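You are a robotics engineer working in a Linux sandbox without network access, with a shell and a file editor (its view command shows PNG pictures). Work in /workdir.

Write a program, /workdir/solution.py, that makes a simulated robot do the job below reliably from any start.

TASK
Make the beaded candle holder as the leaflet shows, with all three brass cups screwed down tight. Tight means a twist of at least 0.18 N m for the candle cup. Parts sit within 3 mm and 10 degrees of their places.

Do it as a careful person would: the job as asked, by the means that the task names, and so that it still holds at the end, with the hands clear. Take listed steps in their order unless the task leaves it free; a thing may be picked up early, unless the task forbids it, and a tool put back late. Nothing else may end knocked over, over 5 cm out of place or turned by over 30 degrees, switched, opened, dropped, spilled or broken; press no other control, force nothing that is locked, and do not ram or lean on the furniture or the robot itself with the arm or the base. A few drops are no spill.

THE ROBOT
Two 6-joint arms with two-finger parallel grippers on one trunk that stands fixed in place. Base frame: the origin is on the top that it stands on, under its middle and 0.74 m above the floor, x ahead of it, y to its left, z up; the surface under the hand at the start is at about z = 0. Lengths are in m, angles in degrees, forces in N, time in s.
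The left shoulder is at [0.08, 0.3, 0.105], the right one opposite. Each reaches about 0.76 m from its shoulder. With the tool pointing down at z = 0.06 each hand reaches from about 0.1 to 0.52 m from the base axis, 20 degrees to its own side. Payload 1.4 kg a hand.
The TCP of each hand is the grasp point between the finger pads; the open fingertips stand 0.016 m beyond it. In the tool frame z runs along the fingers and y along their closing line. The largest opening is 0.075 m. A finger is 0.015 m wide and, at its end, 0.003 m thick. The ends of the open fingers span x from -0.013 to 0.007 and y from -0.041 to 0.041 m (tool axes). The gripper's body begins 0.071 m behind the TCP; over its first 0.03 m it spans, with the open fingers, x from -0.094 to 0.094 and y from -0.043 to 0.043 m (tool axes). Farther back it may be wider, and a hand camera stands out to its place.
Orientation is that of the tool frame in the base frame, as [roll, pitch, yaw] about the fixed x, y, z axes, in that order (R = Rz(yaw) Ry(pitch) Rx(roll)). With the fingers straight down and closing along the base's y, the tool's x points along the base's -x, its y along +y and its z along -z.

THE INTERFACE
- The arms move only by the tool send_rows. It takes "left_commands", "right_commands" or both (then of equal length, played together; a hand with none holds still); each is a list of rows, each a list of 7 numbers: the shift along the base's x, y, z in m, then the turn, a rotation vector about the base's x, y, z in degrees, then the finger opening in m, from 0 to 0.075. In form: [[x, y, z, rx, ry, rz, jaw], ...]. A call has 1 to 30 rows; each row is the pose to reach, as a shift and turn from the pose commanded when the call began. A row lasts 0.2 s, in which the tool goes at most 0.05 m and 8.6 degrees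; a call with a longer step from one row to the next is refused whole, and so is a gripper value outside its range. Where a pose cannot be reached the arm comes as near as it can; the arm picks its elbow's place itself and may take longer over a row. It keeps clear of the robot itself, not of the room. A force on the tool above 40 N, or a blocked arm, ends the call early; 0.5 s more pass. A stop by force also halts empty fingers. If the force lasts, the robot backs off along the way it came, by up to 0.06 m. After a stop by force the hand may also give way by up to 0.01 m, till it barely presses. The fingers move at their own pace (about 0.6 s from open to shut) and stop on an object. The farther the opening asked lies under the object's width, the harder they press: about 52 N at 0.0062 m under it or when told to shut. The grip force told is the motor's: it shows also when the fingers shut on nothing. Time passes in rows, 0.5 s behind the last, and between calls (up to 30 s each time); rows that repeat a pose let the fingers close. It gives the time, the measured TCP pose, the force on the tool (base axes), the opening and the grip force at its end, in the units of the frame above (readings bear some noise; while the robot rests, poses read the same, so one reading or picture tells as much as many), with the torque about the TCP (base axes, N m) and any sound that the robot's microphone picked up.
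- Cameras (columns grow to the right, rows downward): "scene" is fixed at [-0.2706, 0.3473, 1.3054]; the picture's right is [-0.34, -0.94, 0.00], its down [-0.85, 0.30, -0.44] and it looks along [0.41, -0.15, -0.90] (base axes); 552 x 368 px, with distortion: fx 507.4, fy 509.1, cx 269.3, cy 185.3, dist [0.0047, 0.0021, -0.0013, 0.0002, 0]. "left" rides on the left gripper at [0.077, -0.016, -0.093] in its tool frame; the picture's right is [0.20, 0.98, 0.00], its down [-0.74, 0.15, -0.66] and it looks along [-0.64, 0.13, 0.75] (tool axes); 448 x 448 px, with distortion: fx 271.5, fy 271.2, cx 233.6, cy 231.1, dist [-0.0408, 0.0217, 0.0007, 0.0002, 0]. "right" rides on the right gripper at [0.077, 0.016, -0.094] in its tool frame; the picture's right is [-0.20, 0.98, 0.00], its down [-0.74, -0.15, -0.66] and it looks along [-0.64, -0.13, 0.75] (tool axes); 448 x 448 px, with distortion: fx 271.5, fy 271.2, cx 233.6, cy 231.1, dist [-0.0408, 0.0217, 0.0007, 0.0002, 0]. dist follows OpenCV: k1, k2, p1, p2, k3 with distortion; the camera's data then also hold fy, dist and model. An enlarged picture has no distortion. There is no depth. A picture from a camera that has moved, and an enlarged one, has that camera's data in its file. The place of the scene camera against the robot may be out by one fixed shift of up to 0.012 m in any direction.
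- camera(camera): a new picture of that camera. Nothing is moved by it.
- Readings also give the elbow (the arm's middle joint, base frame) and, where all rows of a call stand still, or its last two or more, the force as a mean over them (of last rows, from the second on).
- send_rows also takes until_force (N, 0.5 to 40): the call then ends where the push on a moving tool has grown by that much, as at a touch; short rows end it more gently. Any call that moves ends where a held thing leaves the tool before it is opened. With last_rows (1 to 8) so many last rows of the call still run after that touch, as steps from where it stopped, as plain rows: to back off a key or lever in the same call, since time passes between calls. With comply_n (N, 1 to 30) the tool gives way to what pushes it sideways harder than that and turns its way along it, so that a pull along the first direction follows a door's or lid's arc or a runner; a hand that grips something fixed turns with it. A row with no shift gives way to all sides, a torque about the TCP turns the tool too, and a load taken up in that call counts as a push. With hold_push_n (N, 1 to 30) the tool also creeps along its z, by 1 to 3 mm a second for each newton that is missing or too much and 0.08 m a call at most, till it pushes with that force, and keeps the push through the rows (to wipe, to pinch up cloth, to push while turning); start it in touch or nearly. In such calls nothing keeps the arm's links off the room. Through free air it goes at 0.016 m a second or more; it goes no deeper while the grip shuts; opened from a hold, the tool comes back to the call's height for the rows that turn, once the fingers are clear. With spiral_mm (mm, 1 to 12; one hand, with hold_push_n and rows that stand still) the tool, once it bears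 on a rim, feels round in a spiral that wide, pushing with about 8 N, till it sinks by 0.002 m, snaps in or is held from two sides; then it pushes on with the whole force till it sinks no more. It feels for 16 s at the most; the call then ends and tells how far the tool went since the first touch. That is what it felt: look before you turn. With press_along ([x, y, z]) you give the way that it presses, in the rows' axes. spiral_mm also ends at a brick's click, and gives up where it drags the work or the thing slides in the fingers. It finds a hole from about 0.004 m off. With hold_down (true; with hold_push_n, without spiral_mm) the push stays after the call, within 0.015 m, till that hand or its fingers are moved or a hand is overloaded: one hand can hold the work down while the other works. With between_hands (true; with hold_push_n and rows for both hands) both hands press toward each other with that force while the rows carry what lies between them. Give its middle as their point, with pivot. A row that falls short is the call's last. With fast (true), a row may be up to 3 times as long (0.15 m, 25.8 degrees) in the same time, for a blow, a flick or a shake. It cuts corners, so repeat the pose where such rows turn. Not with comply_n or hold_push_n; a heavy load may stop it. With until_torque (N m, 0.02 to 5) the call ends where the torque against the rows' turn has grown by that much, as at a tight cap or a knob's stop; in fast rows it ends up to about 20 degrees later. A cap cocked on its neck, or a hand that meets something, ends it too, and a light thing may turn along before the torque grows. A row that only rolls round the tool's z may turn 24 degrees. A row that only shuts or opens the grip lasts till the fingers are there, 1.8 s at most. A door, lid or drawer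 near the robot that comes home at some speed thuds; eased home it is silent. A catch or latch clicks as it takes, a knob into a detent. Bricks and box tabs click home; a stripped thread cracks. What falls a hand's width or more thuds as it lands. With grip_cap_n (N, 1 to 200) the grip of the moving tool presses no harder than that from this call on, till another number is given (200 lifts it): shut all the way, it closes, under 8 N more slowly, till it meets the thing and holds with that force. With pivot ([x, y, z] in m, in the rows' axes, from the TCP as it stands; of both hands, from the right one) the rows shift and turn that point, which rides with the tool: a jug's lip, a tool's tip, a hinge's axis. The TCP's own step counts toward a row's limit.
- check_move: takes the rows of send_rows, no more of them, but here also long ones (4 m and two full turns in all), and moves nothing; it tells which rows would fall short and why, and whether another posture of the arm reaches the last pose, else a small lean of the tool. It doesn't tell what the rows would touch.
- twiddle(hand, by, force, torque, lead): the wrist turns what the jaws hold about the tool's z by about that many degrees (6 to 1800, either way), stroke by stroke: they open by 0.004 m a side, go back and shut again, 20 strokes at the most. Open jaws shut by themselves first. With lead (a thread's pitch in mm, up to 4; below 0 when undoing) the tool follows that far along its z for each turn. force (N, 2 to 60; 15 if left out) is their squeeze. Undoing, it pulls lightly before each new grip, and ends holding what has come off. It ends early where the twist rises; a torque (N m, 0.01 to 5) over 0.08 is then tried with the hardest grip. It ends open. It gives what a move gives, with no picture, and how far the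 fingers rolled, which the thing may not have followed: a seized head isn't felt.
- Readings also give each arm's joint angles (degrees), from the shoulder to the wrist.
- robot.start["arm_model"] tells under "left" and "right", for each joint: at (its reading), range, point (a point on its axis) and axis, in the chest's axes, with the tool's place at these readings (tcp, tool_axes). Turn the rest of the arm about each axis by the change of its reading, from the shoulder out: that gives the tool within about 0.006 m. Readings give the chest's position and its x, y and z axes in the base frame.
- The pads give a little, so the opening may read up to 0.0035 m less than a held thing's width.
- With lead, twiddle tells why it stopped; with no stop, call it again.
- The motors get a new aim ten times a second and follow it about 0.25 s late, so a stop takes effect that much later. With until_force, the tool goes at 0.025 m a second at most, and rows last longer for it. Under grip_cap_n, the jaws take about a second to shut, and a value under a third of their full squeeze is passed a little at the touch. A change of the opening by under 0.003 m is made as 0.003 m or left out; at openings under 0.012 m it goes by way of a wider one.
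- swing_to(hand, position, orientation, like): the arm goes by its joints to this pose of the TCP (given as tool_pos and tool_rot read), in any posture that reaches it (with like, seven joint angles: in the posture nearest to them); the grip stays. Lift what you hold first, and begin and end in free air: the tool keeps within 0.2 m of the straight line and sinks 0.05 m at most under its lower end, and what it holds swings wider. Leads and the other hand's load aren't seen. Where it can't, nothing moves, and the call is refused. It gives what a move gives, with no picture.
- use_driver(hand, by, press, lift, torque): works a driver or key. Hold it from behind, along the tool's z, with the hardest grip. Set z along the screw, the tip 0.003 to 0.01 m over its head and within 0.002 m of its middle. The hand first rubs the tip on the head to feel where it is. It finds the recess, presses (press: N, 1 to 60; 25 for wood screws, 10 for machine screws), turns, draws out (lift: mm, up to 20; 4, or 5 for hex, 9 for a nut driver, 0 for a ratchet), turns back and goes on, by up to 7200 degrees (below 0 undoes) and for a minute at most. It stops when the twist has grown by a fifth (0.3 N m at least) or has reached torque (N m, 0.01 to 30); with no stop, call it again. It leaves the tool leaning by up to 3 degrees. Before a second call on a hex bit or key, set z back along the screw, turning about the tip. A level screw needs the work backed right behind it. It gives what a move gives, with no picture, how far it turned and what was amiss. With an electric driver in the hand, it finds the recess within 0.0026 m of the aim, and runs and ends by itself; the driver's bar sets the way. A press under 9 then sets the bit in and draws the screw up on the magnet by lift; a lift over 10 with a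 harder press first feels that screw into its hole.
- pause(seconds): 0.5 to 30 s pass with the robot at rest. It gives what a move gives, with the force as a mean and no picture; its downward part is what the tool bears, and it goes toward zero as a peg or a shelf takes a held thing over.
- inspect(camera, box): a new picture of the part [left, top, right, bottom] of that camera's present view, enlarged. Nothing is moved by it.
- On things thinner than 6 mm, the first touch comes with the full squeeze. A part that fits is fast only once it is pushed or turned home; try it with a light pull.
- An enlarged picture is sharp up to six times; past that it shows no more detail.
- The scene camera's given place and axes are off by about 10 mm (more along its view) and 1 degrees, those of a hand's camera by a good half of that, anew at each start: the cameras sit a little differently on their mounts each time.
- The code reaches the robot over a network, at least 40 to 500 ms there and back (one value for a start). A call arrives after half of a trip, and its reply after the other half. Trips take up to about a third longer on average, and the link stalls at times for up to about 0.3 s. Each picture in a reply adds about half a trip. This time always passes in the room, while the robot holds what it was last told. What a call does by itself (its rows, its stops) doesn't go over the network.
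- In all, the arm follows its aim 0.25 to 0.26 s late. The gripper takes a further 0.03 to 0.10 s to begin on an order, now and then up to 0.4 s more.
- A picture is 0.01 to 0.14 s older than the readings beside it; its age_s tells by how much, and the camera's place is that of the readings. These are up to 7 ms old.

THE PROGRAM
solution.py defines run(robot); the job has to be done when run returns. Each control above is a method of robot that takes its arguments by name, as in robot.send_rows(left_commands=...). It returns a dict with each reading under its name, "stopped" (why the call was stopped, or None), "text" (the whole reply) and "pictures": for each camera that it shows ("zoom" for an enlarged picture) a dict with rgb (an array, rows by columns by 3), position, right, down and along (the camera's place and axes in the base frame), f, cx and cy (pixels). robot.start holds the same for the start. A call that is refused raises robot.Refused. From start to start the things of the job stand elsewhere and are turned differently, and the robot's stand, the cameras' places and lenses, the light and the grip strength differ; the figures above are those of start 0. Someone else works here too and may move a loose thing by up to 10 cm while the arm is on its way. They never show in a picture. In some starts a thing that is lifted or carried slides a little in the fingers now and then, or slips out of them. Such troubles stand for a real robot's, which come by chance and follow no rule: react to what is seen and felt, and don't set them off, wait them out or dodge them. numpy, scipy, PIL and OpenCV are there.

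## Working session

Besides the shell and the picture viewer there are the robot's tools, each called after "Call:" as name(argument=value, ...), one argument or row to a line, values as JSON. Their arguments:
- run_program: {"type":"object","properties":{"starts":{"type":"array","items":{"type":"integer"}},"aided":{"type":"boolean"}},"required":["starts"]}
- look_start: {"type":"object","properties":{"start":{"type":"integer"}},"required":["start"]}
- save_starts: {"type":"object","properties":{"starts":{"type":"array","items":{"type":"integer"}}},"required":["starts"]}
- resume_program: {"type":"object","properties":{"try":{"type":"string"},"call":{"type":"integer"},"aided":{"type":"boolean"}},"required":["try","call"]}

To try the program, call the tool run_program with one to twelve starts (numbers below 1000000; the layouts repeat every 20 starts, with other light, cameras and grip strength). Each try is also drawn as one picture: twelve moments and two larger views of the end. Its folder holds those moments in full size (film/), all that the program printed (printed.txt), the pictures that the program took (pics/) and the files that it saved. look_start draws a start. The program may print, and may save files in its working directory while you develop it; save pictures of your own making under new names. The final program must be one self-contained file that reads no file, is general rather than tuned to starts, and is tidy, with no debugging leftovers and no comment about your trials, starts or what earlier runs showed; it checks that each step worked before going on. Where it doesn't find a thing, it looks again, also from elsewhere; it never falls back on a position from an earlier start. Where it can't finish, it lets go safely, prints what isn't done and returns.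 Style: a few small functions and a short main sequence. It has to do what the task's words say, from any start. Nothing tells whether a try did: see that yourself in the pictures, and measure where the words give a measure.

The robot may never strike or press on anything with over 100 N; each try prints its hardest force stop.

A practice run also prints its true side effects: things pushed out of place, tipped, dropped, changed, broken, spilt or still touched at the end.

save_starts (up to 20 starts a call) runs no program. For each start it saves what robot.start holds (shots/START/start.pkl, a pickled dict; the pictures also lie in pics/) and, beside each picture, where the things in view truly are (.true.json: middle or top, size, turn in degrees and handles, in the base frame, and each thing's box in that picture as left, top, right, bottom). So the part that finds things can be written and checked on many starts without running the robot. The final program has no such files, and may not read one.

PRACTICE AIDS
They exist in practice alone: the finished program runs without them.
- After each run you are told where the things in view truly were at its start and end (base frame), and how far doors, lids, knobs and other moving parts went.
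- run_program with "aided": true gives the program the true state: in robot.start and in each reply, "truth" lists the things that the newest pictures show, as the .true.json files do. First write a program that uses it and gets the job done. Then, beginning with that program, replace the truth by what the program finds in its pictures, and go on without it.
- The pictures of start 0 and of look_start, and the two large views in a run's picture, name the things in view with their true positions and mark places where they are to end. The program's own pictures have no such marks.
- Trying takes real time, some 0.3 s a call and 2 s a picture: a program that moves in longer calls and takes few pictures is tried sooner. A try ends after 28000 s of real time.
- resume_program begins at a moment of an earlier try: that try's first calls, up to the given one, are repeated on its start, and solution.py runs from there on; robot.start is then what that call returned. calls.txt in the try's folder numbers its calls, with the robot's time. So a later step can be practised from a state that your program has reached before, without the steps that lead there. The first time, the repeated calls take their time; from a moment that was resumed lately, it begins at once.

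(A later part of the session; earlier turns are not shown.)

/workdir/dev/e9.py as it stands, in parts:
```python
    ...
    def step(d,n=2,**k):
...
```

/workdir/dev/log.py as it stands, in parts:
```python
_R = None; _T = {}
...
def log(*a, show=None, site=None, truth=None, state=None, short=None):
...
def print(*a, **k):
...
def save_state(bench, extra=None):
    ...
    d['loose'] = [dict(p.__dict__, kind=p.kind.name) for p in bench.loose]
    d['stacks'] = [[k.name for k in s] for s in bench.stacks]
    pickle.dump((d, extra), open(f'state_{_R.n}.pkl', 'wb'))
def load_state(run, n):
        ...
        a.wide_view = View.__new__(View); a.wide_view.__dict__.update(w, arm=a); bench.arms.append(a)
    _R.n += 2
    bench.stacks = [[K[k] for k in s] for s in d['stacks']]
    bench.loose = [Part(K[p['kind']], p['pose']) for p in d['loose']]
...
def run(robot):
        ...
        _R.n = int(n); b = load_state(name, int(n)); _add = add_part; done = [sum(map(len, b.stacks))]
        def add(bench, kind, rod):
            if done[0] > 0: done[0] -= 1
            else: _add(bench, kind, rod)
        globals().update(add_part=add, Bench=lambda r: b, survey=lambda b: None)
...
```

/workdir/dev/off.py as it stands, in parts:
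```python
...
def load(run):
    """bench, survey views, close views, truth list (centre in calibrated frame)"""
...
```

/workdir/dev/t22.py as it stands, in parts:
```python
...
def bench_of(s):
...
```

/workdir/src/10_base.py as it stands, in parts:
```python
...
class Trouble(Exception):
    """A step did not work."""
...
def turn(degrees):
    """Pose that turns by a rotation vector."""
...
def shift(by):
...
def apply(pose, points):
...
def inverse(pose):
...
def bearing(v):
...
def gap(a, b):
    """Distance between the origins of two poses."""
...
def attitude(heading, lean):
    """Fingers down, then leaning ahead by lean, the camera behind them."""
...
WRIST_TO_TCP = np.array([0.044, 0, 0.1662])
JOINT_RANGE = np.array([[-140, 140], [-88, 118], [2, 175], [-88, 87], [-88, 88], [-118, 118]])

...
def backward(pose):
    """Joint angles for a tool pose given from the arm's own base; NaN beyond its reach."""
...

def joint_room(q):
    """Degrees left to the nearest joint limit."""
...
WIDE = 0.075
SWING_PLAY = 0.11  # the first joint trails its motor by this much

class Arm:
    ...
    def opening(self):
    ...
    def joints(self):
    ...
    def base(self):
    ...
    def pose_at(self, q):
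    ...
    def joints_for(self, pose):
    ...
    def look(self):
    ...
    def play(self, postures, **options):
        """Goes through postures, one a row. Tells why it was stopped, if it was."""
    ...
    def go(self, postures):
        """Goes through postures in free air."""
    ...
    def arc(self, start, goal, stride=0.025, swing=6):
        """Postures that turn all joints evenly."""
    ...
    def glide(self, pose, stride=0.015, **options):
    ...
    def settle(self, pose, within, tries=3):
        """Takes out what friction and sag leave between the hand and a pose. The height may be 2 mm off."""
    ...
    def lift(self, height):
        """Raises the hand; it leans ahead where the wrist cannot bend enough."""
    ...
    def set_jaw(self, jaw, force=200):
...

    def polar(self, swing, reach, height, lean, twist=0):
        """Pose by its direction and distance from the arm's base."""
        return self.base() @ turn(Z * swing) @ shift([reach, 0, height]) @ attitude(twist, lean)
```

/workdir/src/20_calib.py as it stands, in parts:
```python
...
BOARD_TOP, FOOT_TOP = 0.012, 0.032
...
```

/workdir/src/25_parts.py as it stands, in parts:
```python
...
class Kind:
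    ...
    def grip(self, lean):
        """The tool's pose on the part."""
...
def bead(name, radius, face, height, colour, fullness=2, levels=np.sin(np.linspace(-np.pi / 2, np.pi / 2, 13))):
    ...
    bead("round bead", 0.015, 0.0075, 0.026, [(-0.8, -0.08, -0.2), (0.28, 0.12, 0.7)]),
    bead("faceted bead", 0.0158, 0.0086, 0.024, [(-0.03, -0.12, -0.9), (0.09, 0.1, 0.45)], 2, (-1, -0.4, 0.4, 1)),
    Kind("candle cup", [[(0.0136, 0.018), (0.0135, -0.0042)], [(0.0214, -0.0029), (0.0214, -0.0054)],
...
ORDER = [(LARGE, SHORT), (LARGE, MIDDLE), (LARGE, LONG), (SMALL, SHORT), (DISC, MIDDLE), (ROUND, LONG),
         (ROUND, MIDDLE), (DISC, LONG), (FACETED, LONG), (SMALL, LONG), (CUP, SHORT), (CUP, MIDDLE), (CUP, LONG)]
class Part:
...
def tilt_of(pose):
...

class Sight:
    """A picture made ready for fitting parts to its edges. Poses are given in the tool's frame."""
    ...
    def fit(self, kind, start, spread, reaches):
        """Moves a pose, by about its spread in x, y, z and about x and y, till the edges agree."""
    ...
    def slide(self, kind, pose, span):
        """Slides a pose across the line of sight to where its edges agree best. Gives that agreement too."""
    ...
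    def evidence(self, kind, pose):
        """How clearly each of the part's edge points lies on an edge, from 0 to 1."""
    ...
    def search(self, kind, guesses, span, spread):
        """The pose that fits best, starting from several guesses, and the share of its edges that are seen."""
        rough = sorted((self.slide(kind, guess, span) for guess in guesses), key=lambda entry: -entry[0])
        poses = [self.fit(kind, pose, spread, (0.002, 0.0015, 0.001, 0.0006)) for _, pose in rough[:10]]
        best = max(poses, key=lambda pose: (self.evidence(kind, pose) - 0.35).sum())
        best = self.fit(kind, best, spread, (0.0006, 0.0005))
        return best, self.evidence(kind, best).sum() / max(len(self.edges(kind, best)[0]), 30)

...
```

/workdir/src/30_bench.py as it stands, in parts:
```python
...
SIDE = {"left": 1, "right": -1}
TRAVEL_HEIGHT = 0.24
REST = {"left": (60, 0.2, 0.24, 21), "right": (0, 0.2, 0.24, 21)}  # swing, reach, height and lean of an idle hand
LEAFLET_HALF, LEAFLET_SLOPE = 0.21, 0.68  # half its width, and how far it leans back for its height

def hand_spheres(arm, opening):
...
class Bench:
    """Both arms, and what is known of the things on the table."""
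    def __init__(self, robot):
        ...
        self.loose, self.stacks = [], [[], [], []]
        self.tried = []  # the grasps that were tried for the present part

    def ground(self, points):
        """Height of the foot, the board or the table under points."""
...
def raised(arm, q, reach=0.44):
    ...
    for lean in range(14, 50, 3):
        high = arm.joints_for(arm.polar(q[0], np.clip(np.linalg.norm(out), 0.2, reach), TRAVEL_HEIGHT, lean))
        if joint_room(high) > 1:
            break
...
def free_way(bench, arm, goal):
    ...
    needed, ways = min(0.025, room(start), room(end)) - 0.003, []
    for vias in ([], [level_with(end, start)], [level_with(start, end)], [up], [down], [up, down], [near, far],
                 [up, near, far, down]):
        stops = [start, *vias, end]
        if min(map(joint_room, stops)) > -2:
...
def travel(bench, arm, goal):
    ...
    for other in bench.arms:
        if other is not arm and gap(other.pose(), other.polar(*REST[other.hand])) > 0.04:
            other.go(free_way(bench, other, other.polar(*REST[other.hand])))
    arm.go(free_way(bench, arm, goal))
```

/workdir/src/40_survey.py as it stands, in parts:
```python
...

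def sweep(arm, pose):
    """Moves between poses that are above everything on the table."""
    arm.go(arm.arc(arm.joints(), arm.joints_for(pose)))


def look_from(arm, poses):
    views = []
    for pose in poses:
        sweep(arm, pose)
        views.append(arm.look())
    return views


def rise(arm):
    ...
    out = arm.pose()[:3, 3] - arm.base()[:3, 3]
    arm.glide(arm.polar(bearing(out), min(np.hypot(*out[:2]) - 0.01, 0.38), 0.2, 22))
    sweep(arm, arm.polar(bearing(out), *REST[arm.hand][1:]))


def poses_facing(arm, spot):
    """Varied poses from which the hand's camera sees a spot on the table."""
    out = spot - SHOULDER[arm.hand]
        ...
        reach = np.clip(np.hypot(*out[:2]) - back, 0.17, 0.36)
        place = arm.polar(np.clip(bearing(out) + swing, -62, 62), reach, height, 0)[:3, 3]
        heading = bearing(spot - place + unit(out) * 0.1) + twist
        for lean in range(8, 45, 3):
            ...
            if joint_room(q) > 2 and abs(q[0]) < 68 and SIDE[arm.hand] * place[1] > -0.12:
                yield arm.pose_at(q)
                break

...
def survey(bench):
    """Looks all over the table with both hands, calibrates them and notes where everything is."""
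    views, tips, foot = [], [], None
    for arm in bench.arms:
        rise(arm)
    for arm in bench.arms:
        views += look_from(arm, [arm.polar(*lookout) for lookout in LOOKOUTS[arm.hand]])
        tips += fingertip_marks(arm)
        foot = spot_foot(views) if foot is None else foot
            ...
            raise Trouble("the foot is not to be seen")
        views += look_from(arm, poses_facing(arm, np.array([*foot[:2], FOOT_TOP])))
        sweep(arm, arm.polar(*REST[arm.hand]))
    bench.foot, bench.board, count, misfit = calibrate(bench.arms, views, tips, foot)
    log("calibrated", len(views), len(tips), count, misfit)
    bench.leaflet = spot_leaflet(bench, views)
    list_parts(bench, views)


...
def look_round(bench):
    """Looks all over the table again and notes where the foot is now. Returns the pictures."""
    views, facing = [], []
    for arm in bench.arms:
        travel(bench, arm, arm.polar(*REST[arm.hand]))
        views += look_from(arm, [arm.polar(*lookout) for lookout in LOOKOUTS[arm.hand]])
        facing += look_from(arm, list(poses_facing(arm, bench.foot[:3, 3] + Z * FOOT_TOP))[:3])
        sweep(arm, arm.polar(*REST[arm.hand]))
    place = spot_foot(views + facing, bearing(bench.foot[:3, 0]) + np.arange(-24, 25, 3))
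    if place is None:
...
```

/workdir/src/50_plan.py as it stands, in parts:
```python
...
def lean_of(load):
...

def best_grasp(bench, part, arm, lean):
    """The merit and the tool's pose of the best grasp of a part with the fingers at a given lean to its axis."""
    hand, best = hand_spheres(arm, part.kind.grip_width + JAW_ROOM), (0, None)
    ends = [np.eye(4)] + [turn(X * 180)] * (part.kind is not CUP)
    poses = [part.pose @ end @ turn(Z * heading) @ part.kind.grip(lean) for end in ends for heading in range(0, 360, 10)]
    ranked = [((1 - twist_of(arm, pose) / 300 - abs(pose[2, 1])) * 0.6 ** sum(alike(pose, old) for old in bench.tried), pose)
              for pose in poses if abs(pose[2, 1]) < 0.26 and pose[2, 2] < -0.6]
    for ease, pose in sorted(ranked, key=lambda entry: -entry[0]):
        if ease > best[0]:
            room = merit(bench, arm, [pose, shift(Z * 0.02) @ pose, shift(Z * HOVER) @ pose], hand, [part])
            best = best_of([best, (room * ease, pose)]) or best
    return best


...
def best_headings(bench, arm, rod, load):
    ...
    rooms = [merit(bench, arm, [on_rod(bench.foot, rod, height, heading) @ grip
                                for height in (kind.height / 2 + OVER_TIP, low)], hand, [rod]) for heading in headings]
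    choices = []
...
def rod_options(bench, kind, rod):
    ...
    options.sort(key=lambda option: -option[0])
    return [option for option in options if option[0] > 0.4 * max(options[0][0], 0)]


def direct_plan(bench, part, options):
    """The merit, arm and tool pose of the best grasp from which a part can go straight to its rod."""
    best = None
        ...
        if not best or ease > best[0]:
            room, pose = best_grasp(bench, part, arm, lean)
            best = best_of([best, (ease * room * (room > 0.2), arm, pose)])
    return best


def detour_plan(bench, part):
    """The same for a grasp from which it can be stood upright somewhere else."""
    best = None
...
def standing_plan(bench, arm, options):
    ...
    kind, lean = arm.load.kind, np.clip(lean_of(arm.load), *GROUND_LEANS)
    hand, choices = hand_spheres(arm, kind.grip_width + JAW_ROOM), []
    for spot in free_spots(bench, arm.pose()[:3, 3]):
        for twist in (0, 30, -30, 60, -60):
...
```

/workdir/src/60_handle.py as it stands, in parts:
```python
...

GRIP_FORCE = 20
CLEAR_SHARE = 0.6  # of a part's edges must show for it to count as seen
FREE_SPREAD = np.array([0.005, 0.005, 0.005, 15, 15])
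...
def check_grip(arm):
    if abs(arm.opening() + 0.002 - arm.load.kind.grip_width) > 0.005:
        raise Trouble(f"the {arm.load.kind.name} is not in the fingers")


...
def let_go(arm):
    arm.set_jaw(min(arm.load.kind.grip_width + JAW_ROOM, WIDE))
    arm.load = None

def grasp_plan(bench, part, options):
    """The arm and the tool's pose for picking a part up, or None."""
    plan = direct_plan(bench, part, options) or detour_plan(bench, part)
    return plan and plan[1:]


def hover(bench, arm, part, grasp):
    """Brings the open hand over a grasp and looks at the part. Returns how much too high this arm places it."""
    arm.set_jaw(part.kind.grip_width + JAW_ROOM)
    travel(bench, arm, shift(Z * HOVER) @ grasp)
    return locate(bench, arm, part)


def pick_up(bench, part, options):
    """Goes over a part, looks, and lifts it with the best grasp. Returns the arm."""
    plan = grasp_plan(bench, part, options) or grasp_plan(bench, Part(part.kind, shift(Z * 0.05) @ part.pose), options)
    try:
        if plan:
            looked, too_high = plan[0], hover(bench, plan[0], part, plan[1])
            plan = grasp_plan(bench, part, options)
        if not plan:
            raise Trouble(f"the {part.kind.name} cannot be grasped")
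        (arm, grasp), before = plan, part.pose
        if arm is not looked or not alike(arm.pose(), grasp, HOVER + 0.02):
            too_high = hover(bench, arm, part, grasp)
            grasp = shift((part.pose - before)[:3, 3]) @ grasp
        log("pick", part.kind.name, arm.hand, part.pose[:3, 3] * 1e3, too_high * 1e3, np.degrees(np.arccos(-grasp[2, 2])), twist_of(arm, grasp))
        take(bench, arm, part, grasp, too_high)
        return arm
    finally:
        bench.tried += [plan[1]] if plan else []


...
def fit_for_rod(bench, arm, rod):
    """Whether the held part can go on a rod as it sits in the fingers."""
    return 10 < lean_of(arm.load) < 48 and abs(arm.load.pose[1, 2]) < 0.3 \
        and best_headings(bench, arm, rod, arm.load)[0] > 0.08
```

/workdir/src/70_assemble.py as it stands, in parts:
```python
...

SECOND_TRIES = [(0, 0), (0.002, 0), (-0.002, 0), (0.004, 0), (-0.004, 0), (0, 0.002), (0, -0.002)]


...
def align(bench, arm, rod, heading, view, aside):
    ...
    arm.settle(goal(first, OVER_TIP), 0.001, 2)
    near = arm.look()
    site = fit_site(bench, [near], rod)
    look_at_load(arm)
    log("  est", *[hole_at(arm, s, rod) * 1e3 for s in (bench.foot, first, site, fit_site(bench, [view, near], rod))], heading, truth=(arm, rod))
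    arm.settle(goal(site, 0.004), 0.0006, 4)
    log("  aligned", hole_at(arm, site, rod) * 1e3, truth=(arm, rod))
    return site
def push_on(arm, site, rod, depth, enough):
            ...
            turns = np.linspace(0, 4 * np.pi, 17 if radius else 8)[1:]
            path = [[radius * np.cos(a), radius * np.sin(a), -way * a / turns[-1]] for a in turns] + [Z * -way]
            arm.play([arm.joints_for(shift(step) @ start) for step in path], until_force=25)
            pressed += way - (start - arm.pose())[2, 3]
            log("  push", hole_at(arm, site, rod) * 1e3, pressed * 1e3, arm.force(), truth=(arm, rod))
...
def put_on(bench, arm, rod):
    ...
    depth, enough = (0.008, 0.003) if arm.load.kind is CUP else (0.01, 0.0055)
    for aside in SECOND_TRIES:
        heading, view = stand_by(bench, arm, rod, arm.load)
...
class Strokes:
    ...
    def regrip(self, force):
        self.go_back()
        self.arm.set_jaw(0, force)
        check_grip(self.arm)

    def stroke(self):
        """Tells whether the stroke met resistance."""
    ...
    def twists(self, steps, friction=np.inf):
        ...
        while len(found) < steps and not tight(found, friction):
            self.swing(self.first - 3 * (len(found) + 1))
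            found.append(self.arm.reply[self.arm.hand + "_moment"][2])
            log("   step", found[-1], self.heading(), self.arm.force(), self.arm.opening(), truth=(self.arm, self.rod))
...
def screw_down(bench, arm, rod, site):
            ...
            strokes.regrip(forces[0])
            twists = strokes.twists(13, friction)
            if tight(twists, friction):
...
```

```bash
cd /workdir && python - <<'E'
def sub(f,*pairs):
    s=open(f).read()
    for a,b in zip(pairs[::2],pairs[1::2]):
        assert s.count(a)==1,(f,a,s.count(a))
        s=s.replace(a,b)
    open(f,'w').write(s)
sub('src/10_base.py',
'[2, 175]','[29, 175]',
'''def joint_room(q):''','''def polar(swing, reach, height, lean):
    """Posture by the hand's direction and distance from the arm's base."""
    return backward(turn(Z * swing) @ shift([reach, 0, height]) @ attitude(0, lean))


def joint_room(q):''',
'''
    def polar(self, swing, reach, height, lean, twist=0):
        """Pose by its direction and distance from the arm's base."""
        return self.base() @ turn(Z * swing) @ shift([reach, 0, height]) @ attitude(twist, lean)
''','''
    def rest(self):
        return self.pose_at(REST[self.hand])
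''',
'''SWING_PLAY = 0.11''','''REST = {"left": polar(60, 0.2, 0.24, 22), "right": polar(0, 0.2, 0.24, 22)}  # of an idle hand
SWING_PLAY = 0.11''')
sub('src/25_parts.py',
'bead("faceted bead", 0.0158, 0.0086,','bead("faceted bead", 0.0159, 0.0088,',
'''        rough = sorted((self.slide(kind, guess, span) for guess in guesses), key=lambda entry: -entry[0])
        poses = [self.fit(kind, pose, spread, (0.002, 0.0015, 0.001, 0.0006)) for _, pose in rough[:10]]
        best = max(poses, key=lambda pose: (self.evidence(kind, pose) - 0.35).sum())
        best = self.fit(kind, best, spread, (0.0006, 0.0005))
''','''        poses = []
        for span in (span, 0.004):
            rough = sorted((self.slide(kind, guess, span) for guess in guesses), key=lambda entry: -entry[0])
            poses += [self.fit(kind, pose, spread, REACHES[n % 2:]) for n, (_, pose) in enumerate(rough[:30])]
            best = max(poses, key=lambda pose: (self.evidence(kind, pose) - 0.35).sum())
            guesses = [best @ turn([x, y, 0]) for x in (0, -14, 14) for y in (0, -14, 14)]
        best = self.fit(kind, best, spread, (0.0006, 0.0005))
''',
'''class Sight:''','''REACHES = (0.004, 0.0025, 0.002, 0.0015, 0.001, 0.0006)  # within which edges are sought as a fit goes on


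class Sight:''')
sub('src/30_bench.py',
'''TRAVEL_HEIGHT = 0.24
REST = {"left": (60, 0.2, 0.24, 21), "right": (0, 0.2, 0.24, 21)}  # swing, reach, height and lean of an idle hand
''','''TRAVEL_HEIGHT = 0.24
''',
'''        high = arm.joints_for(arm.polar(q[0], np.clip(np.linalg.norm(out), 0.2, reach), TRAVEL_HEIGHT, lean))
''','''        high = polar(q[0], np.clip(np.linalg.norm(out), 0.2, reach), TRAVEL_HEIGHT, lean)
''',
'''    for vias in ([], [level_with(end, start)], [level_with(start, end)], [up], [down], [up, down], [near, far],
                 [up, near, far, down]):
''','''    ahead = np.array([0.7, 1, 1, 1, 1, 0.7])
    for vias in ([], [level_with(end, start)], [level_with(start, end)], [up], [down], [up, down], [near, far],
                 [up, near, far, down], [near * ahead, far * ahead], [up * ahead, down * ahead],
                 [up * ahead, near * ahead, far * ahead, down * ahead]):
''',
'''        if other is not arm and gap(other.pose(), other.polar(*REST[other.hand])) > 0.04:
            other.go(free_way(bench, other, other.polar(*REST[other.hand])))
''','''        if other is not arm and gap(other.pose(), other.rest()) > 0.04:
            other.go(free_way(bench, other, other.rest()))
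''',
'''        self.tried = []  # the grasps that were tried for the present part
''','''        self.tried = []  # the grasps that were tried for the present part
        self.lookouts = itertools.cycle((1, 0.8, 0.9))  # each look round is from other places
''')
sub('src/40_survey.py',
'''def sweep(arm, pose):
    """Moves between poses that are above everything on the table."""
    arm.go(arm.arc(arm.joints(), arm.joints_for(pose)))


def look_from(arm, poses):
    views = []
    for pose in poses:
        sweep(arm, pose)
        views.append(arm.look())
    return views
''','''def sweep(arm, posture):
    """Moves between postures that are above everything on the table."""
    arm.go(arm.arc(arm.joints(), posture))


def look_from(arm, postures):
    views = []
    for posture in postures:
        sweep(arm, posture)
        views.append(arm.look())
    return views


def lookouts(arm, spread):
    return [polar(swing * spread, *rest) for swing, *rest in LOOKOUTS[arm.hand]]
''',
'''    arm.glide(arm.polar(bearing(out), min(np.hypot(*out[:2]) - 0.01, 0.38), 0.2, 22))
    sweep(arm, arm.polar(bearing(out), *REST[arm.hand][1:]))
''','''    arm.glide(arm.pose_at(polar(bearing(out), np.clip(np.hypot(*out[:2]) - 0.01, 0.2, 0.38), 0.2, 22)))
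    sweep(arm, np.append(bearing(out), REST[arm.hand][1:]))
''',
'''def poses_facing(arm, spot):
    """Varied poses from''','''def postures_facing(arm, spot):
    """Varied postures from''',
'''        place = arm.polar(np.clip(bearing(out) + swing, -62, 62), reach, height, 0)[:3, 3]
''','''        place = apply(arm.base() @ turn(Z * np.clip(bearing(out) + swing, -62, 62)), [reach, 0, height])
''',
'''                yield arm.pose_at(q)
''','''                yield q
''',
'''    views, tips, foot = [], [], None
''','''    views, tips, foot, spread = [], [], None, next(bench.lookouts)
''',
'''        views += look_from(arm, [arm.polar(*lookout) for lookout in LOOKOUTS[arm.hand]])
        tips +=''','''        views += look_from(arm, lookouts(arm, spread))
        tips +=''',
'''        views += look_from(arm, poses_facing(arm, np.array([*foot[:2], FOOT_TOP])))
        sweep(arm, arm.polar(*REST[arm.hand]))
''','''        views += look_from(arm, postures_facing(arm, np.array([*foot[:2], FOOT_TOP])))
        sweep(arm, REST[arm.hand])
''',
'''    log("calibrated", len(views), len(tips), count, misfit)
''','''    log("calibrated", len(views), len(tips), count, misfit)
    if count < 1500 or misfit > 0.8:
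        raise Trouble("the pictures of the foot do not agree")
''',
'''    views, facing = [], []
    for arm in bench.arms:
        travel(bench, arm, arm.polar(*REST[arm.hand]))
        views += look_from(arm, [arm.polar(*lookout) for lookout in LOOKOUTS[arm.hand]])
        facing += look_from(arm, list(poses_facing(arm, bench.foot[:3, 3] + Z * FOOT_TOP))[:3])
        sweep(arm, arm.polar(*REST[arm.hand]))
''','''    views, facing, spread = [], [], next(bench.lookouts)
    for arm in bench.arms:
        travel(bench, arm, arm.rest())
        views += look_from(arm, lookouts(arm, spread))
        facing += look_from(arm, list(postures_facing(arm, bench.foot[:3, 3] + Z * FOOT_TOP))[:3])
        sweep(arm, REST[arm.hand])
''')
sub('src/50_plan.py',
'''def best_grasp(bench, part, arm, lean):
    """The merit and the tool's pose of the best grasp of a part with the fingers at a given lean to its axis."""
    hand, best = hand_spheres(arm, part.kind.grip_width + JAW_ROOM), (0, None)
    ends = [np.eye(4)] + [turn(X * 180)] * (part.kind is not CUP)
    poses = [part.pose @ end @ turn(Z * heading) @ part.kind.grip(lean) for end in ends for heading in range(0, 360, 10)]
    ranked = [((1 - twist_of(arm, pose) / 300 - abs(pose[2, 1])) * 0.6 ** sum(alike(pose, old) for old in bench.tried), pose)
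              for pose in poses if abs(pose[2, 1]) < 0.26 and pose[2, 2] < -0.6]
    for ease, pose in sorted(ranked, key=lambda entry: -entry[0]):
        if ease > best[0]:
            room = merit(bench, arm, [pose, shift(Z * 0.02) @ pose, shift(Z * HOVER) @ pose], hand, [part])
            best = best_of([best, (room * ease, pose)]) or best
    return best
''','''def square_grasps(part, lean):
    """The opening and the tool's poses for gripping a part across its axis, the fingers at a lean to it."""
    ends = [part.pose] + [part.pose @ turn(X * 180)] * (part.kind is not CUP)
    return part.kind.grip_width + JAW_ROOM, [end @ turn(Z * heading) @ part.kind.grip(lean)
                                             for end in ends for heading in range(0, 360, 10)]


def rough_grasps(part, lean):
    """The same for gripping it as if it were a ball."""
    return 2 * part.kind.bulk + 0.01, [shift(part.pose[:3, 3]) @ attitude(heading, lean) @ shift(Z * -0.008)
                                       for heading in range(0, 360, 10)]


class Grasp:
    def __init__(self, arm, jaw, pose):
        self.arm, self.jaw, self.pose = arm, jaw, pose


def best_grasp(bench, part, arm, jaw, poses):
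    """The merit of the best of some grasps of a part, and that grasp."""
    def ease_of(pose):
        ease = 1 - twist_of(arm, pose) / 300 - abs(pose[2, 1]) - abs(pose[:3, 1] @ part.pose[:3, 2]) / 2
        return ease * 0.6 ** sum(alike(pose, old) for old in bench.tried)

    hand, best = hand_spheres(arm, jaw), (0, None)
    for pose in sorted((pose for pose in poses if abs(pose[2, 1]) < 0.26 and pose[2, 2] < -0.6), key=ease_of)[::-1]:
        if ease_of(pose) > best[0]:
            room = merit(bench, arm, [pose, shift(Z * 0.02) @ pose, shift(Z * HOVER) @ pose], hand, [part])
            best = best_of([best, (room * ease_of(pose), Grasp(arm, jaw, pose))]) or best
    return best
''',
'''for height in (kind.height / 2 + OVER_TIP, low)]''','''for height in (kind.height / 2 + OVER_TIP + 0.005, low)]''',
'''    return [option for option in options if option[0] > 0.4 * max(options[0][0], 0)]
''','''    if options[0][0] <= 0:
        raise Trouble("the rod is out of reach")
    return [option for option in options if option[0] > 0.4 * options[0][0]]
''',
'''    """The merit, arm and tool pose of the best grasp from which a part can go straight to its rod."""''',
'''    """The merit of the best grasp from which a part can go straight to its rod, and that grasp; or None."""''',
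'''            room, pose = best_grasp(bench, part, arm, lean)
            best = best_of([best, (ease * room * (room > 0.2), arm, pose)])
''','''            room, grasp = best_grasp(bench, part, arm, *square_grasps(part, lean))
            best = best_of([best, (ease * room * (room > 0.2), grasp)])
''',
'''def detour_plan(bench, part):
    """The same for a grasp from which it can be stood upright somewhere else."""''','''def detour_plan(bench, part, grasps):
    """The same for a grasp from which it can be stood down somewhere else."""''',
'''            room, pose = best_grasp(bench, part, arm, lean)
            best = best_of([best, (ease * room, arm, pose)])
''','''            room, grasp = best_grasp(bench, part, arm, *grasps(part, lean))
            best = best_of([best, (ease * room, grasp)])
''',
'''    hand, choices = hand_spheres(arm, kind.grip_width + JAW_ROOM), []
    for spot''','''    hand, choices = hand_spheres(arm, arm.opening() + JAW_ROOM), []
    for spot''')
sub('src/60_handle.py',
'GRIP_FORCE = 20','GRIP_FORCE = 32',
'''    if abs(arm.opening() + 0.002 - arm.load.kind.grip_width) > 0.005:
        raise Trouble(f"the {arm.load.kind.name} is not in the fingers")
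''','''    if not EMPTY < arm.opening() < 2 * arm.load.kind.bulk + 0.003:
        raise Trouble(f"the {arm.load.kind.name} is not in the fingers")


def held_across(arm):
    return abs(arm.opening() + 0.002 - arm.load.kind.grip_width) < 0.005
''',
'''CLEAR_SHARE = 0.6''','''EMPTY = 0.011  # fingers that shut farther than this hold no part
CLEAR_SHARE = 0.6''',
'''    arm.set_jaw(min(arm.load.kind.grip_width + JAW_ROOM, WIDE))
''','''    arm.set_jaw(min(max(arm.opening(), arm.load.kind.grip_width) + JAW_ROOM, WIDE))
''',
'''    """The arm and the tool's pose for picking a part up, or None."""
    plan = direct_plan(bench, part, options) or detour_plan(bench, part)
    return plan and plan[1:]


def hover(bench, arm, part, grasp):
    """Brings the open hand over a grasp and looks at the part. Returns how much too high this arm places it."""
    arm.set_jaw(part.kind.grip_width + JAW_ROOM)
    travel(bench, arm, shift(Z * HOVER) @ grasp)
    return locate(bench, arm, part)
''','''    """The best grasp for picking a part up, or None."""
    plan = direct_plan(bench, part, options) or detour_plan(bench, part, square_grasps) \\
        or detour_plan(bench, part, rough_grasps)
    return plan and plan[1]


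def hover(bench, part, grasp):
    """Brings the open hand over a grasp and looks at the part. Returns how much too high this arm places it."""
    grasp.arm.set_jaw(grasp.jaw)
    travel(bench, grasp.arm, shift(Z * HOVER) @ grasp.pose)
    return locate(bench, grasp.arm, part)
''',
'''    plan = grasp_plan(bench, part, options) or grasp_plan(bench, Part(part.kind, shift(Z * 0.05) @ part.pose), options)
    try:
        if plan:
            looked, too_high = plan[0], hover(bench, plan[0], part, plan[1])
            plan = grasp_plan(bench, part, options)
        if not plan:
            raise Trouble(f"the {part.kind.name} cannot be grasped")
        (arm, grasp), before = plan, part.pose
        if arm is not looked or not alike(arm.pose(), grasp, HOVER + 0.02):
            too_high = hover(bench, arm, part, grasp)
            grasp = shift((part.pose - before)[:3, 3]) @ grasp
        log("pick", part.kind.name, arm.hand, part.pose[:3, 3] * 1e3, too_high * 1e3, np.degrees(np.arccos(-grasp[2, 2])), twist_of(arm, grasp))
        take(bench, arm, part, grasp, too_high)
        return arm
    finally:
        bench.tried += [plan[1]] if plan else []
''','''    first = grasp_plan(bench, part, options) or grasp_plan(bench, Part(part.kind, shift(Z * 0.05) @ part.pose), options)
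    grasp = first
    try:
        if first:
            too_high = hover(bench, part, first)
            grasp = grasp_plan(bench, part, options)
        if not grasp:
            raise Trouble(f"the {part.kind.name} cannot be grasped")
        if (grasp.arm, grasp.jaw) != (first.arm, first.jaw) or not alike(first.pose, grasp.pose):
            before, too_high = part.pose, hover(bench, part, grasp)
            grasp.pose = shift((part.pose - before)[:3, 3]) @ grasp.pose
        log("pick", part.kind.name, grasp.arm.hand, part.pose[:3, 3] * 1e3, grasp.jaw * 1e3, too_high * 1e3, np.degrees(np.arccos(-grasp.pose[2, 2])), twist_of(grasp.arm, grasp.pose))
        take(bench, grasp.arm, part, grasp.pose, too_high)
        return grasp.arm
    finally:
        bench.tried += [(grasp or first).pose] if first else []
''',
'''    return 10 < lean_of(arm.load) < 48 and''','''    return held_across(arm) and 10 < lean_of(arm.load) < 48 and''')
sub('src/70_assemble.py',
'''SECOND_TRIES = [(0, 0), (0.002, 0), (-0.002, 0), (0.004, 0), (-0.004, 0), (0, 0.002), (0, -0.002)]
''','''# Aims ahead of a rod and beside it, try after try. The soft arm gives way outward as it pushes down.
AIMS = np.array([(-0.7, 0), (-2.7, 0), (1.3, 0), (-4.5, 0), (-1, 2), (-1, -2), (3, 0)]) / 1000
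''',
'''    near = arm.look()
    site = fit_site(bench, [near], rod)
    look_at_load(arm)
    log("  est", *[hole_at(arm, s, rod) * 1e3 for s in (bench.foot, first, site, fit_site(bench, [view, near], rod))], heading, truth=(arm, rod))
    arm.settle(goal(site, 0.004), 0.0006, 4)
''','''    site = fit_site(bench, [view, arm.look()], rod)
    look_at_load(arm)
    log("  est", *[hole_at(arm, s, rod) * 1e3 for s in (bench.foot, first, site, site)], heading, truth=(arm, rod))
    arm.settle(goal(site, 0.0045), 0.0006, 4)
''',
'''            path = [[radius * np.cos(a), radius * np.sin(a), -way * a / turns[-1]] for a in turns] + [Z * -way]
            arm.play([arm.joints_for(shift(step) @ start) for step in path], until_force=25)
''','''            path = [[radius * (np.cos(a) - 1), radius * np.sin(a), -way * a / turns[-1]] for a in turns] + [Z * -way]
            ahead = turn(Z * (bearing(start[:3, 1]) - 90))
            arm.play([arm.joints_for(shift(apply(ahead, step)) @ start) for step in path], until_force=25)
''',
'for aside in SECOND_TRIES:','for aside in AIMS:',
'''        self.arm.set_jaw(0, force)
        check_grip(self.arm)
''','''        self.arm.set_jaw(0, force)
        if not held_across(self.arm):
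            raise Trouble("the cup is not between the fingers")
''',
'''            self.swing(self.first - 3 * (len(found) + 1))
''','''            axis = shift((self.arm.pose() @ self.arm.load.pose)[:3, 3])
            self.arm.glide(axis @ turn(Z * -3.5) @ inverse(axis) @ self.arm.pose())
''',
'strokes.twists(13, friction)','strokes.twists(15, friction)')
E
cat > src/80_main.py <<'E'


# ---------------------------------------------------------------- the job

ATTEMPTS = 10
MISHAPS = (Trouble, np.linalg.LinAlgError)


def clear_hands(bench):
    """Lifts the hands out of the work and stands down what they still hold."""
    for arm in bench.arms:
        arm.lift(np.clip(0.21 - arm.pose()[2, 3], 0, 0.05))
        if arm.load and arm.opening() < EMPTY:
            let_go(arm)
        if arm.load:
            stand_down(bench, arm, [])


def finish(bench, arm, rod, site):
    """Takes a held part that is on a rod to its place. Whatever happens, the hand lets go and withdraws."""
    start = arm.pose()
    try:
        if arm.load.kind is CUP:
            screw_down(bench, arm, rod, site)
        else:
            slide_down(bench, arm, rod)
    finally:
        let_go(arm)
        arm.lift((start - arm.pose())[2, 3] + 0.028)


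def add_part(bench, kind, rod, after_trouble):
    """Gets a part to its place and looks whether it is there. After trouble it begins by taking stock."""
    there = None
    if after_trouble:
        clear_hands(bench)
        list_parts(bench, look_round(bench))
        there = find_on_rod(bench, kind, rod)
    else:
        log("STEP", kind.name, rod, state=bench)
        bench.tried = []
    if not there:
        arm = fetch(bench, kind, rod)
        finish(bench, arm, rod, put_on(bench, arm, rod))
    elif kind is CUP:
        arm, lean, site, height = there
        grip_on_rod(arm, lean, site, rod, height)
        finish(bench, arm, rod, site)
    there = find_on_rod(bench, kind, rod)
    if not there or there[-1] > 0.004:
        raise Trouble(f"the {kind.name} is not in its place")
    bench.stacks[rod].append(kind)


def park(bench):
    clear_hands(bench)
    for arm in bench.arms:
        travel(bench, arm, arm.rest())


def persist(step, attempts):
    """Repeats a step till it works, telling it whether it has failed before. Tells whether it worked."""
    for count in range(attempts):
        try:
            step(count > 0)
            return True
        except MISHAPS as trouble:
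            print("Trouble:", trouble)
    return False


def run(robot):
    bench, to_do = Bench(robot), list(ORDER)
    if persist(lambda again: survey(bench), 3):
        while to_do and persist(lambda again: add_part(bench, *to_do[0], again), ATTEMPTS):
            to_do.pop(0)
        if not persist(lambda again: park(bench), 3):
            print("Not done: drawing the hands back")
    for kind, rod in to_do:
        print(f"Not done: the {kind.name} on the {('short', 'middle', 'long')[rod]} rod")
E
python - <<'E'
s=open('/workdir/dev/log.py').read()
s=s.replace('''        def add(bench, kind, rod):
            if done[0] > 0: done[0] -= 1
            else: _add(bench, kind, rod)''','''        def add(bench, kind, rod, again):
            if done[0] > 0: done[0] -= 1
            else: _add(bench, kind, rod, again)''')
s=s.replace("    d['stacks'] = [[k.name","    d['lookouts'] = None\n    d['stacks'] = [[k.name")
s=s.replace("    _R.n += 2\n","    _R.n += 2; bench.lookouts = itertools.cycle((0.8, 0.9, 1))\n")
open('/workdir/dev/log.py','w').write(s)
E
grep -n "polar\|poses_facing\|check_grip" src/*.py | cut -c1-150; cat dev/t22.py
```

```text
src/10_base.py:113:def polar(swing, reach, height, lean):
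src/10_base.py:215:REST = {"left": polar(60, 0.2, 0.24, 22), "right": polar(0, 0.2, 0.24, 22)}  # of an idle hand
src/30_bench.py:101:        high = polar(q[0], np.clip(np.linalg.norm(out), 0.2, reach), TRAVEL_HEIGHT, lean)
src/40_survey.py:27:    return [polar(swing * spread, *rest) for swing, *rest in LOOKOUTS[arm.hand]]
src/40_survey.py:33:    arm.glide(arm.pose_at(polar(bearing(out), np.clip(np.hypot(*out[:2]) - 0.01, 0.2, 0.38), 0.2, 22)))
src/60_handle.py:33:def check_grip(arm):
src/60_handle.py:44:    check_grip(arm)
src/60_handle.py:109:    check_grip(arm)
src/60_handle.py:118:    check_grip(arm)
"""planner coverage over all layouts from the truth"""
from off import *
K={k.name:k for k in KINDS}
def bench_of(s):
    T=truth(s);b=Bench.__new__(Bench);b.arms=[mkarm(h) for h in SHOULDER];b.stacks=[[],[],[]]
    f=[t for t in T if t['name']=='slate foot'][0]['centre'];b.foot=level_pose([f[0],f[1],0]);b.board=b.foot
    l=[t for t in T if t['name']=='candle holder leaflet'];l=l[0] if l else dict(centre=[f[0]+.26,f[1]],yaw=-90)
    b.leaflet=level_pose([l['centre'][0]-.093,l['centre'][1],l['yaw']+90])
    rng=np.random.default_rng(s)
    b.loose=[Part(K[t['name']],shift(t['centre'])@turn(Z*rng.uniform(0,360))@turn(Y*t['tilt'])) for t in T if t['name'] in K]
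    return b
if __name__=='__main__':
  for s in map(int,sys.argv[1:]) if sys.argv[1:] else range(20):
    b=bench_of(s);o=[];t0=time.time()
    for kind,rod in ORDER:
        opts=rod_options(b,kind,rod);parts=[p for p in b.loose if p.kind is kind]
        if not opts: o.append('NOROD');continue
        if parts:
            part=max(parts, key=lambda part: (direct_plan(b, part, opts) or [0])[0]- gap(part.pose, b.foot @ shift(RODS[rod] * 5)) / 2)
            d=direct_plan(b,part,opts)
            if d: o.append(f'{d[1].hand[0]}{d[0]:.1f}')
            else:
                d=detour_plan(b,part);o.append(f'[{d[1].hand[0]}{d[0]:.1f} {part.pose[:2,3].round(2)} t{tilt_of(part.pose):.0f}]' if d else f'NONE{part.pose[:2,3]}')
            b.loose.remove(part)
        if kind is CUP: e,a,l=opts[0];h=best_headings(b,a,rod,Part(kind,inverse(kind.grip(l))));o.append(f'({a.hand[0]}{l},{h[2]-h[1]:.0f})')
        b.stacks[rod].append(kind)
    print(s,b.foot[:2,3],*o,round(time.time()-t0,1))
```

```bash
cd /workdir && python - <<'E'
s=open('src/40_survey.py').read()
s=s.replace('''    for arm in bench.arms:
        rise(arm)
''','''    for arm in bench.arms:
        arm.error = np.zeros(17)
        rise(arm)
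''')
open('src/40_survey.py','w').write(s)
s=open('dev/t22.py').read()
s=s.replace("b.stacks=[[],[],[]]","b.stacks=[[],[],[]];b.tried=[]").replace("d[1].hand","d[1].arm.hand")
s=s.replace("d=detour_plan(b,part);o.append(f'[","d=detour_plan(b,part,square_grasps);r='' if d else 'ROUGH';d=d or detour_plan(b,part,rough_grasps);o.append(f'[{r}")
open('dev/t22.py','w').write(s)
E
cat > dev/t36.py <<'E'
from t22 import *
for s,kind,xy in ((8,CUP,(.159,.271)),(16,FACETED,(.16,.363)),(11,SMALL,(.185,.344)),(7,DISC,(.166,-.032)),(10,SMALL,(.515,.375))):
    b=bench_of(s);part=min(b.loose,key=lambda p:np.hypot(*(p.pose[:2,3]-xy)));t=tilt_of(part.pose);o=[]
    for h in range(0,360,30):
        part.pose=shift(part.pose[:3,3])@turn(Z*h)@turn(Y*t);t0=time.time()
        d=detour_plan(b,part,square_grasps);r='' if d else 'R';d=d or detour_plan(b,part,rough_grasps)
        o.append(f'{r}{d[1].arm.hand[0]}{d[0]:.2f}' if d else 'NONE')
    print(s,kind.name,t,o,time.time()-t0)
E
(cd dev; python t36.py & python t22.py; wait)
```

```text
8 candle cup 56.0000000000773 ['l0.63', 'l0.63', 'l0.16', 'Rl0.46', 'Rl0.44', 'Rl0.53', 'Rl0.69', 'l0.04', 'Rl0.58', 'Rl0.46', 'l0.52', 'Rl0.53'] 0.5011157989501953
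16 faceted bead 16.000000000399655 ['l0.10', 'Rl0.02', 'Rl0.02', 'Rl0.02', 'Rl0.02', 'l0.12', 'Rl0.02', 'l0.17', 'Rl0.02', 'Rl0.02', 'Rl0.02', 'l0.06'] 0.482820987701416
11 small bead 74.00000000003287 ['l0.04', 'l0.69', 'l0.64', 'l0.70', 'l0.31', 'l0.16', 'Rl0.61', 'l0.20', 'l0.21', 'l0.18', 'l0.16', 'l0.23'] 0.14360332489013672
7 disc bead 41.00000000013183 ['l0.32', 'l0.22', 'l0.26', 'l0.41', 'l0.72', 'r0.47', 'r0.34', 'r0.32', 'l0.58', 'r0.49', 'r0.50', 'r0.41'] 0.18659234046936035
10 small bead 105.99999999996713 ['l0.23', 'l0.30', 'l0.18', 'l0.15', 'l0.18', 'Rl0.61', 'Rl0.65', 'l0.18', 'l0.16', 'l0.33', 'l0.57', 'l0.35'] 0.10306882858276367
0 [0.305 0.185] l1.0 l0.9 r0.5 l0.9 l1.0 r0.9 l0.9 l0.6 l0.9 [l0.7 [0.14 0.38] t0] l1.0 (l25,120) l1.0 (l25,120) l0.6 (l40,120) 6.8
1 [0.355 0.135] l1.0 r1.0 r0.8 l1.0 l1.0 l0.9 [l0.5 [0.21 0.3 ] t0] r0.9 r1.0 l1.0 (l25,120) l1.0 (l25,120) r0.7 (l40,120) 5.5
2 [0.355 0.135] l1.0 r0.9 l0.8 l0.3 l0.9 l0.8 [l0.8 [0.32 0.49] t129] r1.0 l1.0 (l25,120) l0.9 (l25,120) r0.7 (l40,120) 5.2
3 [0.355 0.135] l1.0 r0.9 r1.0 l0.9 l1.0 r0.9 l1.0 l0.9 l0.9 l1.0 (l25,120) l1.0 (l25,120) l0.7 (l40,120) 4.7
4 [0.355 0.135] l1.0 r1.0 [l0.5 [0.33 0.53] t61] l1.0 l1.0 r0.9 [l0.5 [0.17 0.28] t0] l0.9 l1.0 r0.7 l1.0 (l25,120) l0.9 (l25,120) r0.5 (l40,120) 5.9
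5 [0.355 0.135] l1.0 r1.0 [l0.4 [0.18 0.32] t0] l1.0 r1.0 r1.0 l1.0 l0.6 [l0.4 [0.21 0.14] t56] r1.0 l1.0 (l25,120) l0.9 (l25,120) (l40,120) 5.5
6 [0.305 0.235] l1.0 l1.0 r0.9 l1.0 l1.0 l1.0 l0.9 l1.0 l0.8 l0.7 l0.9 (l25,120) l1.0 (l25,120) l0.8 (l30,100) 3.9
7 [0.305 0.135] l1.0 r1.0 r0.9 l0.9 r1.0 r1.0 r0.8 [l0.4 [ 0.17 -0.03] t41] [l0.6 [0.16 0.23] t0] [l0.8 [0.15 0.39] t0] l0.9 (l25,120) l1.0 (l25,120) l0.8 (l40,120) 6.6
8 [0.305 0.185] l1.0 l0.9 r0.9 l1.0 l1.0 r1.0 l1.0 l1.0 l1.0 r1.0 l0.9 (l25,120) l0.9 (l25,120) [ROUGHl0.2 [0.16 0.27] t56] (l40,120) 4.6
9 [0.355 0.035] l1.0 r1.0 r1.0 l1.0 l0.9 l0.9 l0.9 l0.2 l0.9 l1.0 l1.0 (l25,120) r0.7 (l25,120) r0.7 (r40,120) 5.6
10 [0.355 0.135] l0.9 r1.0 r0.8 [l0.2 [0.52 0.38] t106] l1.0 r1.0 [l0.8 [0.18 0.33] t0] l0.9 l1.0 r0.9 l1.0 (l25,120) l1.0 (l25,120) l0.5 (l40,120) 5.4
11 [0.355 0.135] l1.0 l1.0 [r0.5 [ 0.54 -0.2 ] t96] l0.9 l0.8 l1.0 r0.8 l0.8 [l0.1 [0.18 0.34] t74] l1.0 (l25,120) l1.0 (l25,120) l0.8 (l40,120) 4.2
12 [0.305 0.085] l1.0 r1.0 r0.9 l0.9 r1.0 r0.9 l0.9 l0.6 l0.8 l1.0 l1.0 (l25,120) l1.0 (l25,120) [l0.8 [0.14 0.23] t0] (r40,120) 6.5
13 [0.355 0.135] l0.9 r1.0 l0.9 r0.9 r1.0 l1.0 [l0.5 [0.22 0.36] t40] l1.0 [l0.8 [0.16 0.36] t0] l1.0 (l25,120) l0.9 (l25,120) r0.7 (l40,120) 4.7
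14 [0.355 0.135] l1.0 r0.9 [l0.8 [0.17 0.34] t0] l0.8 l1.0 r1.0 l1.0 l1.0 l1.0 l1.0 (l25,120) l1.0 (l25,120) l0.7 (l40,120) 4.2
15 [0.305 0.085] l1.0 r0.8 r0.8 l0.8 l1.0 l1.0 l0.8 r0.7 l0.4 r1.0 l0.7 (l25,120) r0.8 (l25,120) [l0.3 [0.15 0.29] t0] (r40,120) 8.3
16 [0.305 0.185] l1.0 l1.0 r0.9 l1.0 l1.0 r0.9 r0.7 l0.3 [l0.0 [0.16 0.36] t16] r1.0 l0.9 (l25,120) l0.9 (l25,120) r0.7 (l40,120) 5.7
17 [0.355 0.135] l1.0 r0.9 r0.9 l1.0 l1.0 r1.0 [l0.4 [0.18 0.21] t119] r1.0 l0.9 l1.0 (l25,120) l1.0 (l25,120) l0.7 (l40,120) 3.6
18 [0.355 0.135] l0.9 r1.0 r1.0 [l0.6 [0.21 0.34] t0] l1.0 r0.9 l0.9 r0.9 l1.0 r1.0 l1.0 (l25,120) l1.0 (l25,120) l0.7 (l40,120) 4.5
19 [0.355 0.185] l1.0 l1.0 r1.0 l1.0 l0.9 r1.0 l0.9 l0.9 l1.0 l1.0 (l25,120) l0.8 (l25,120) l0.7 (l40,120) 3.7
```

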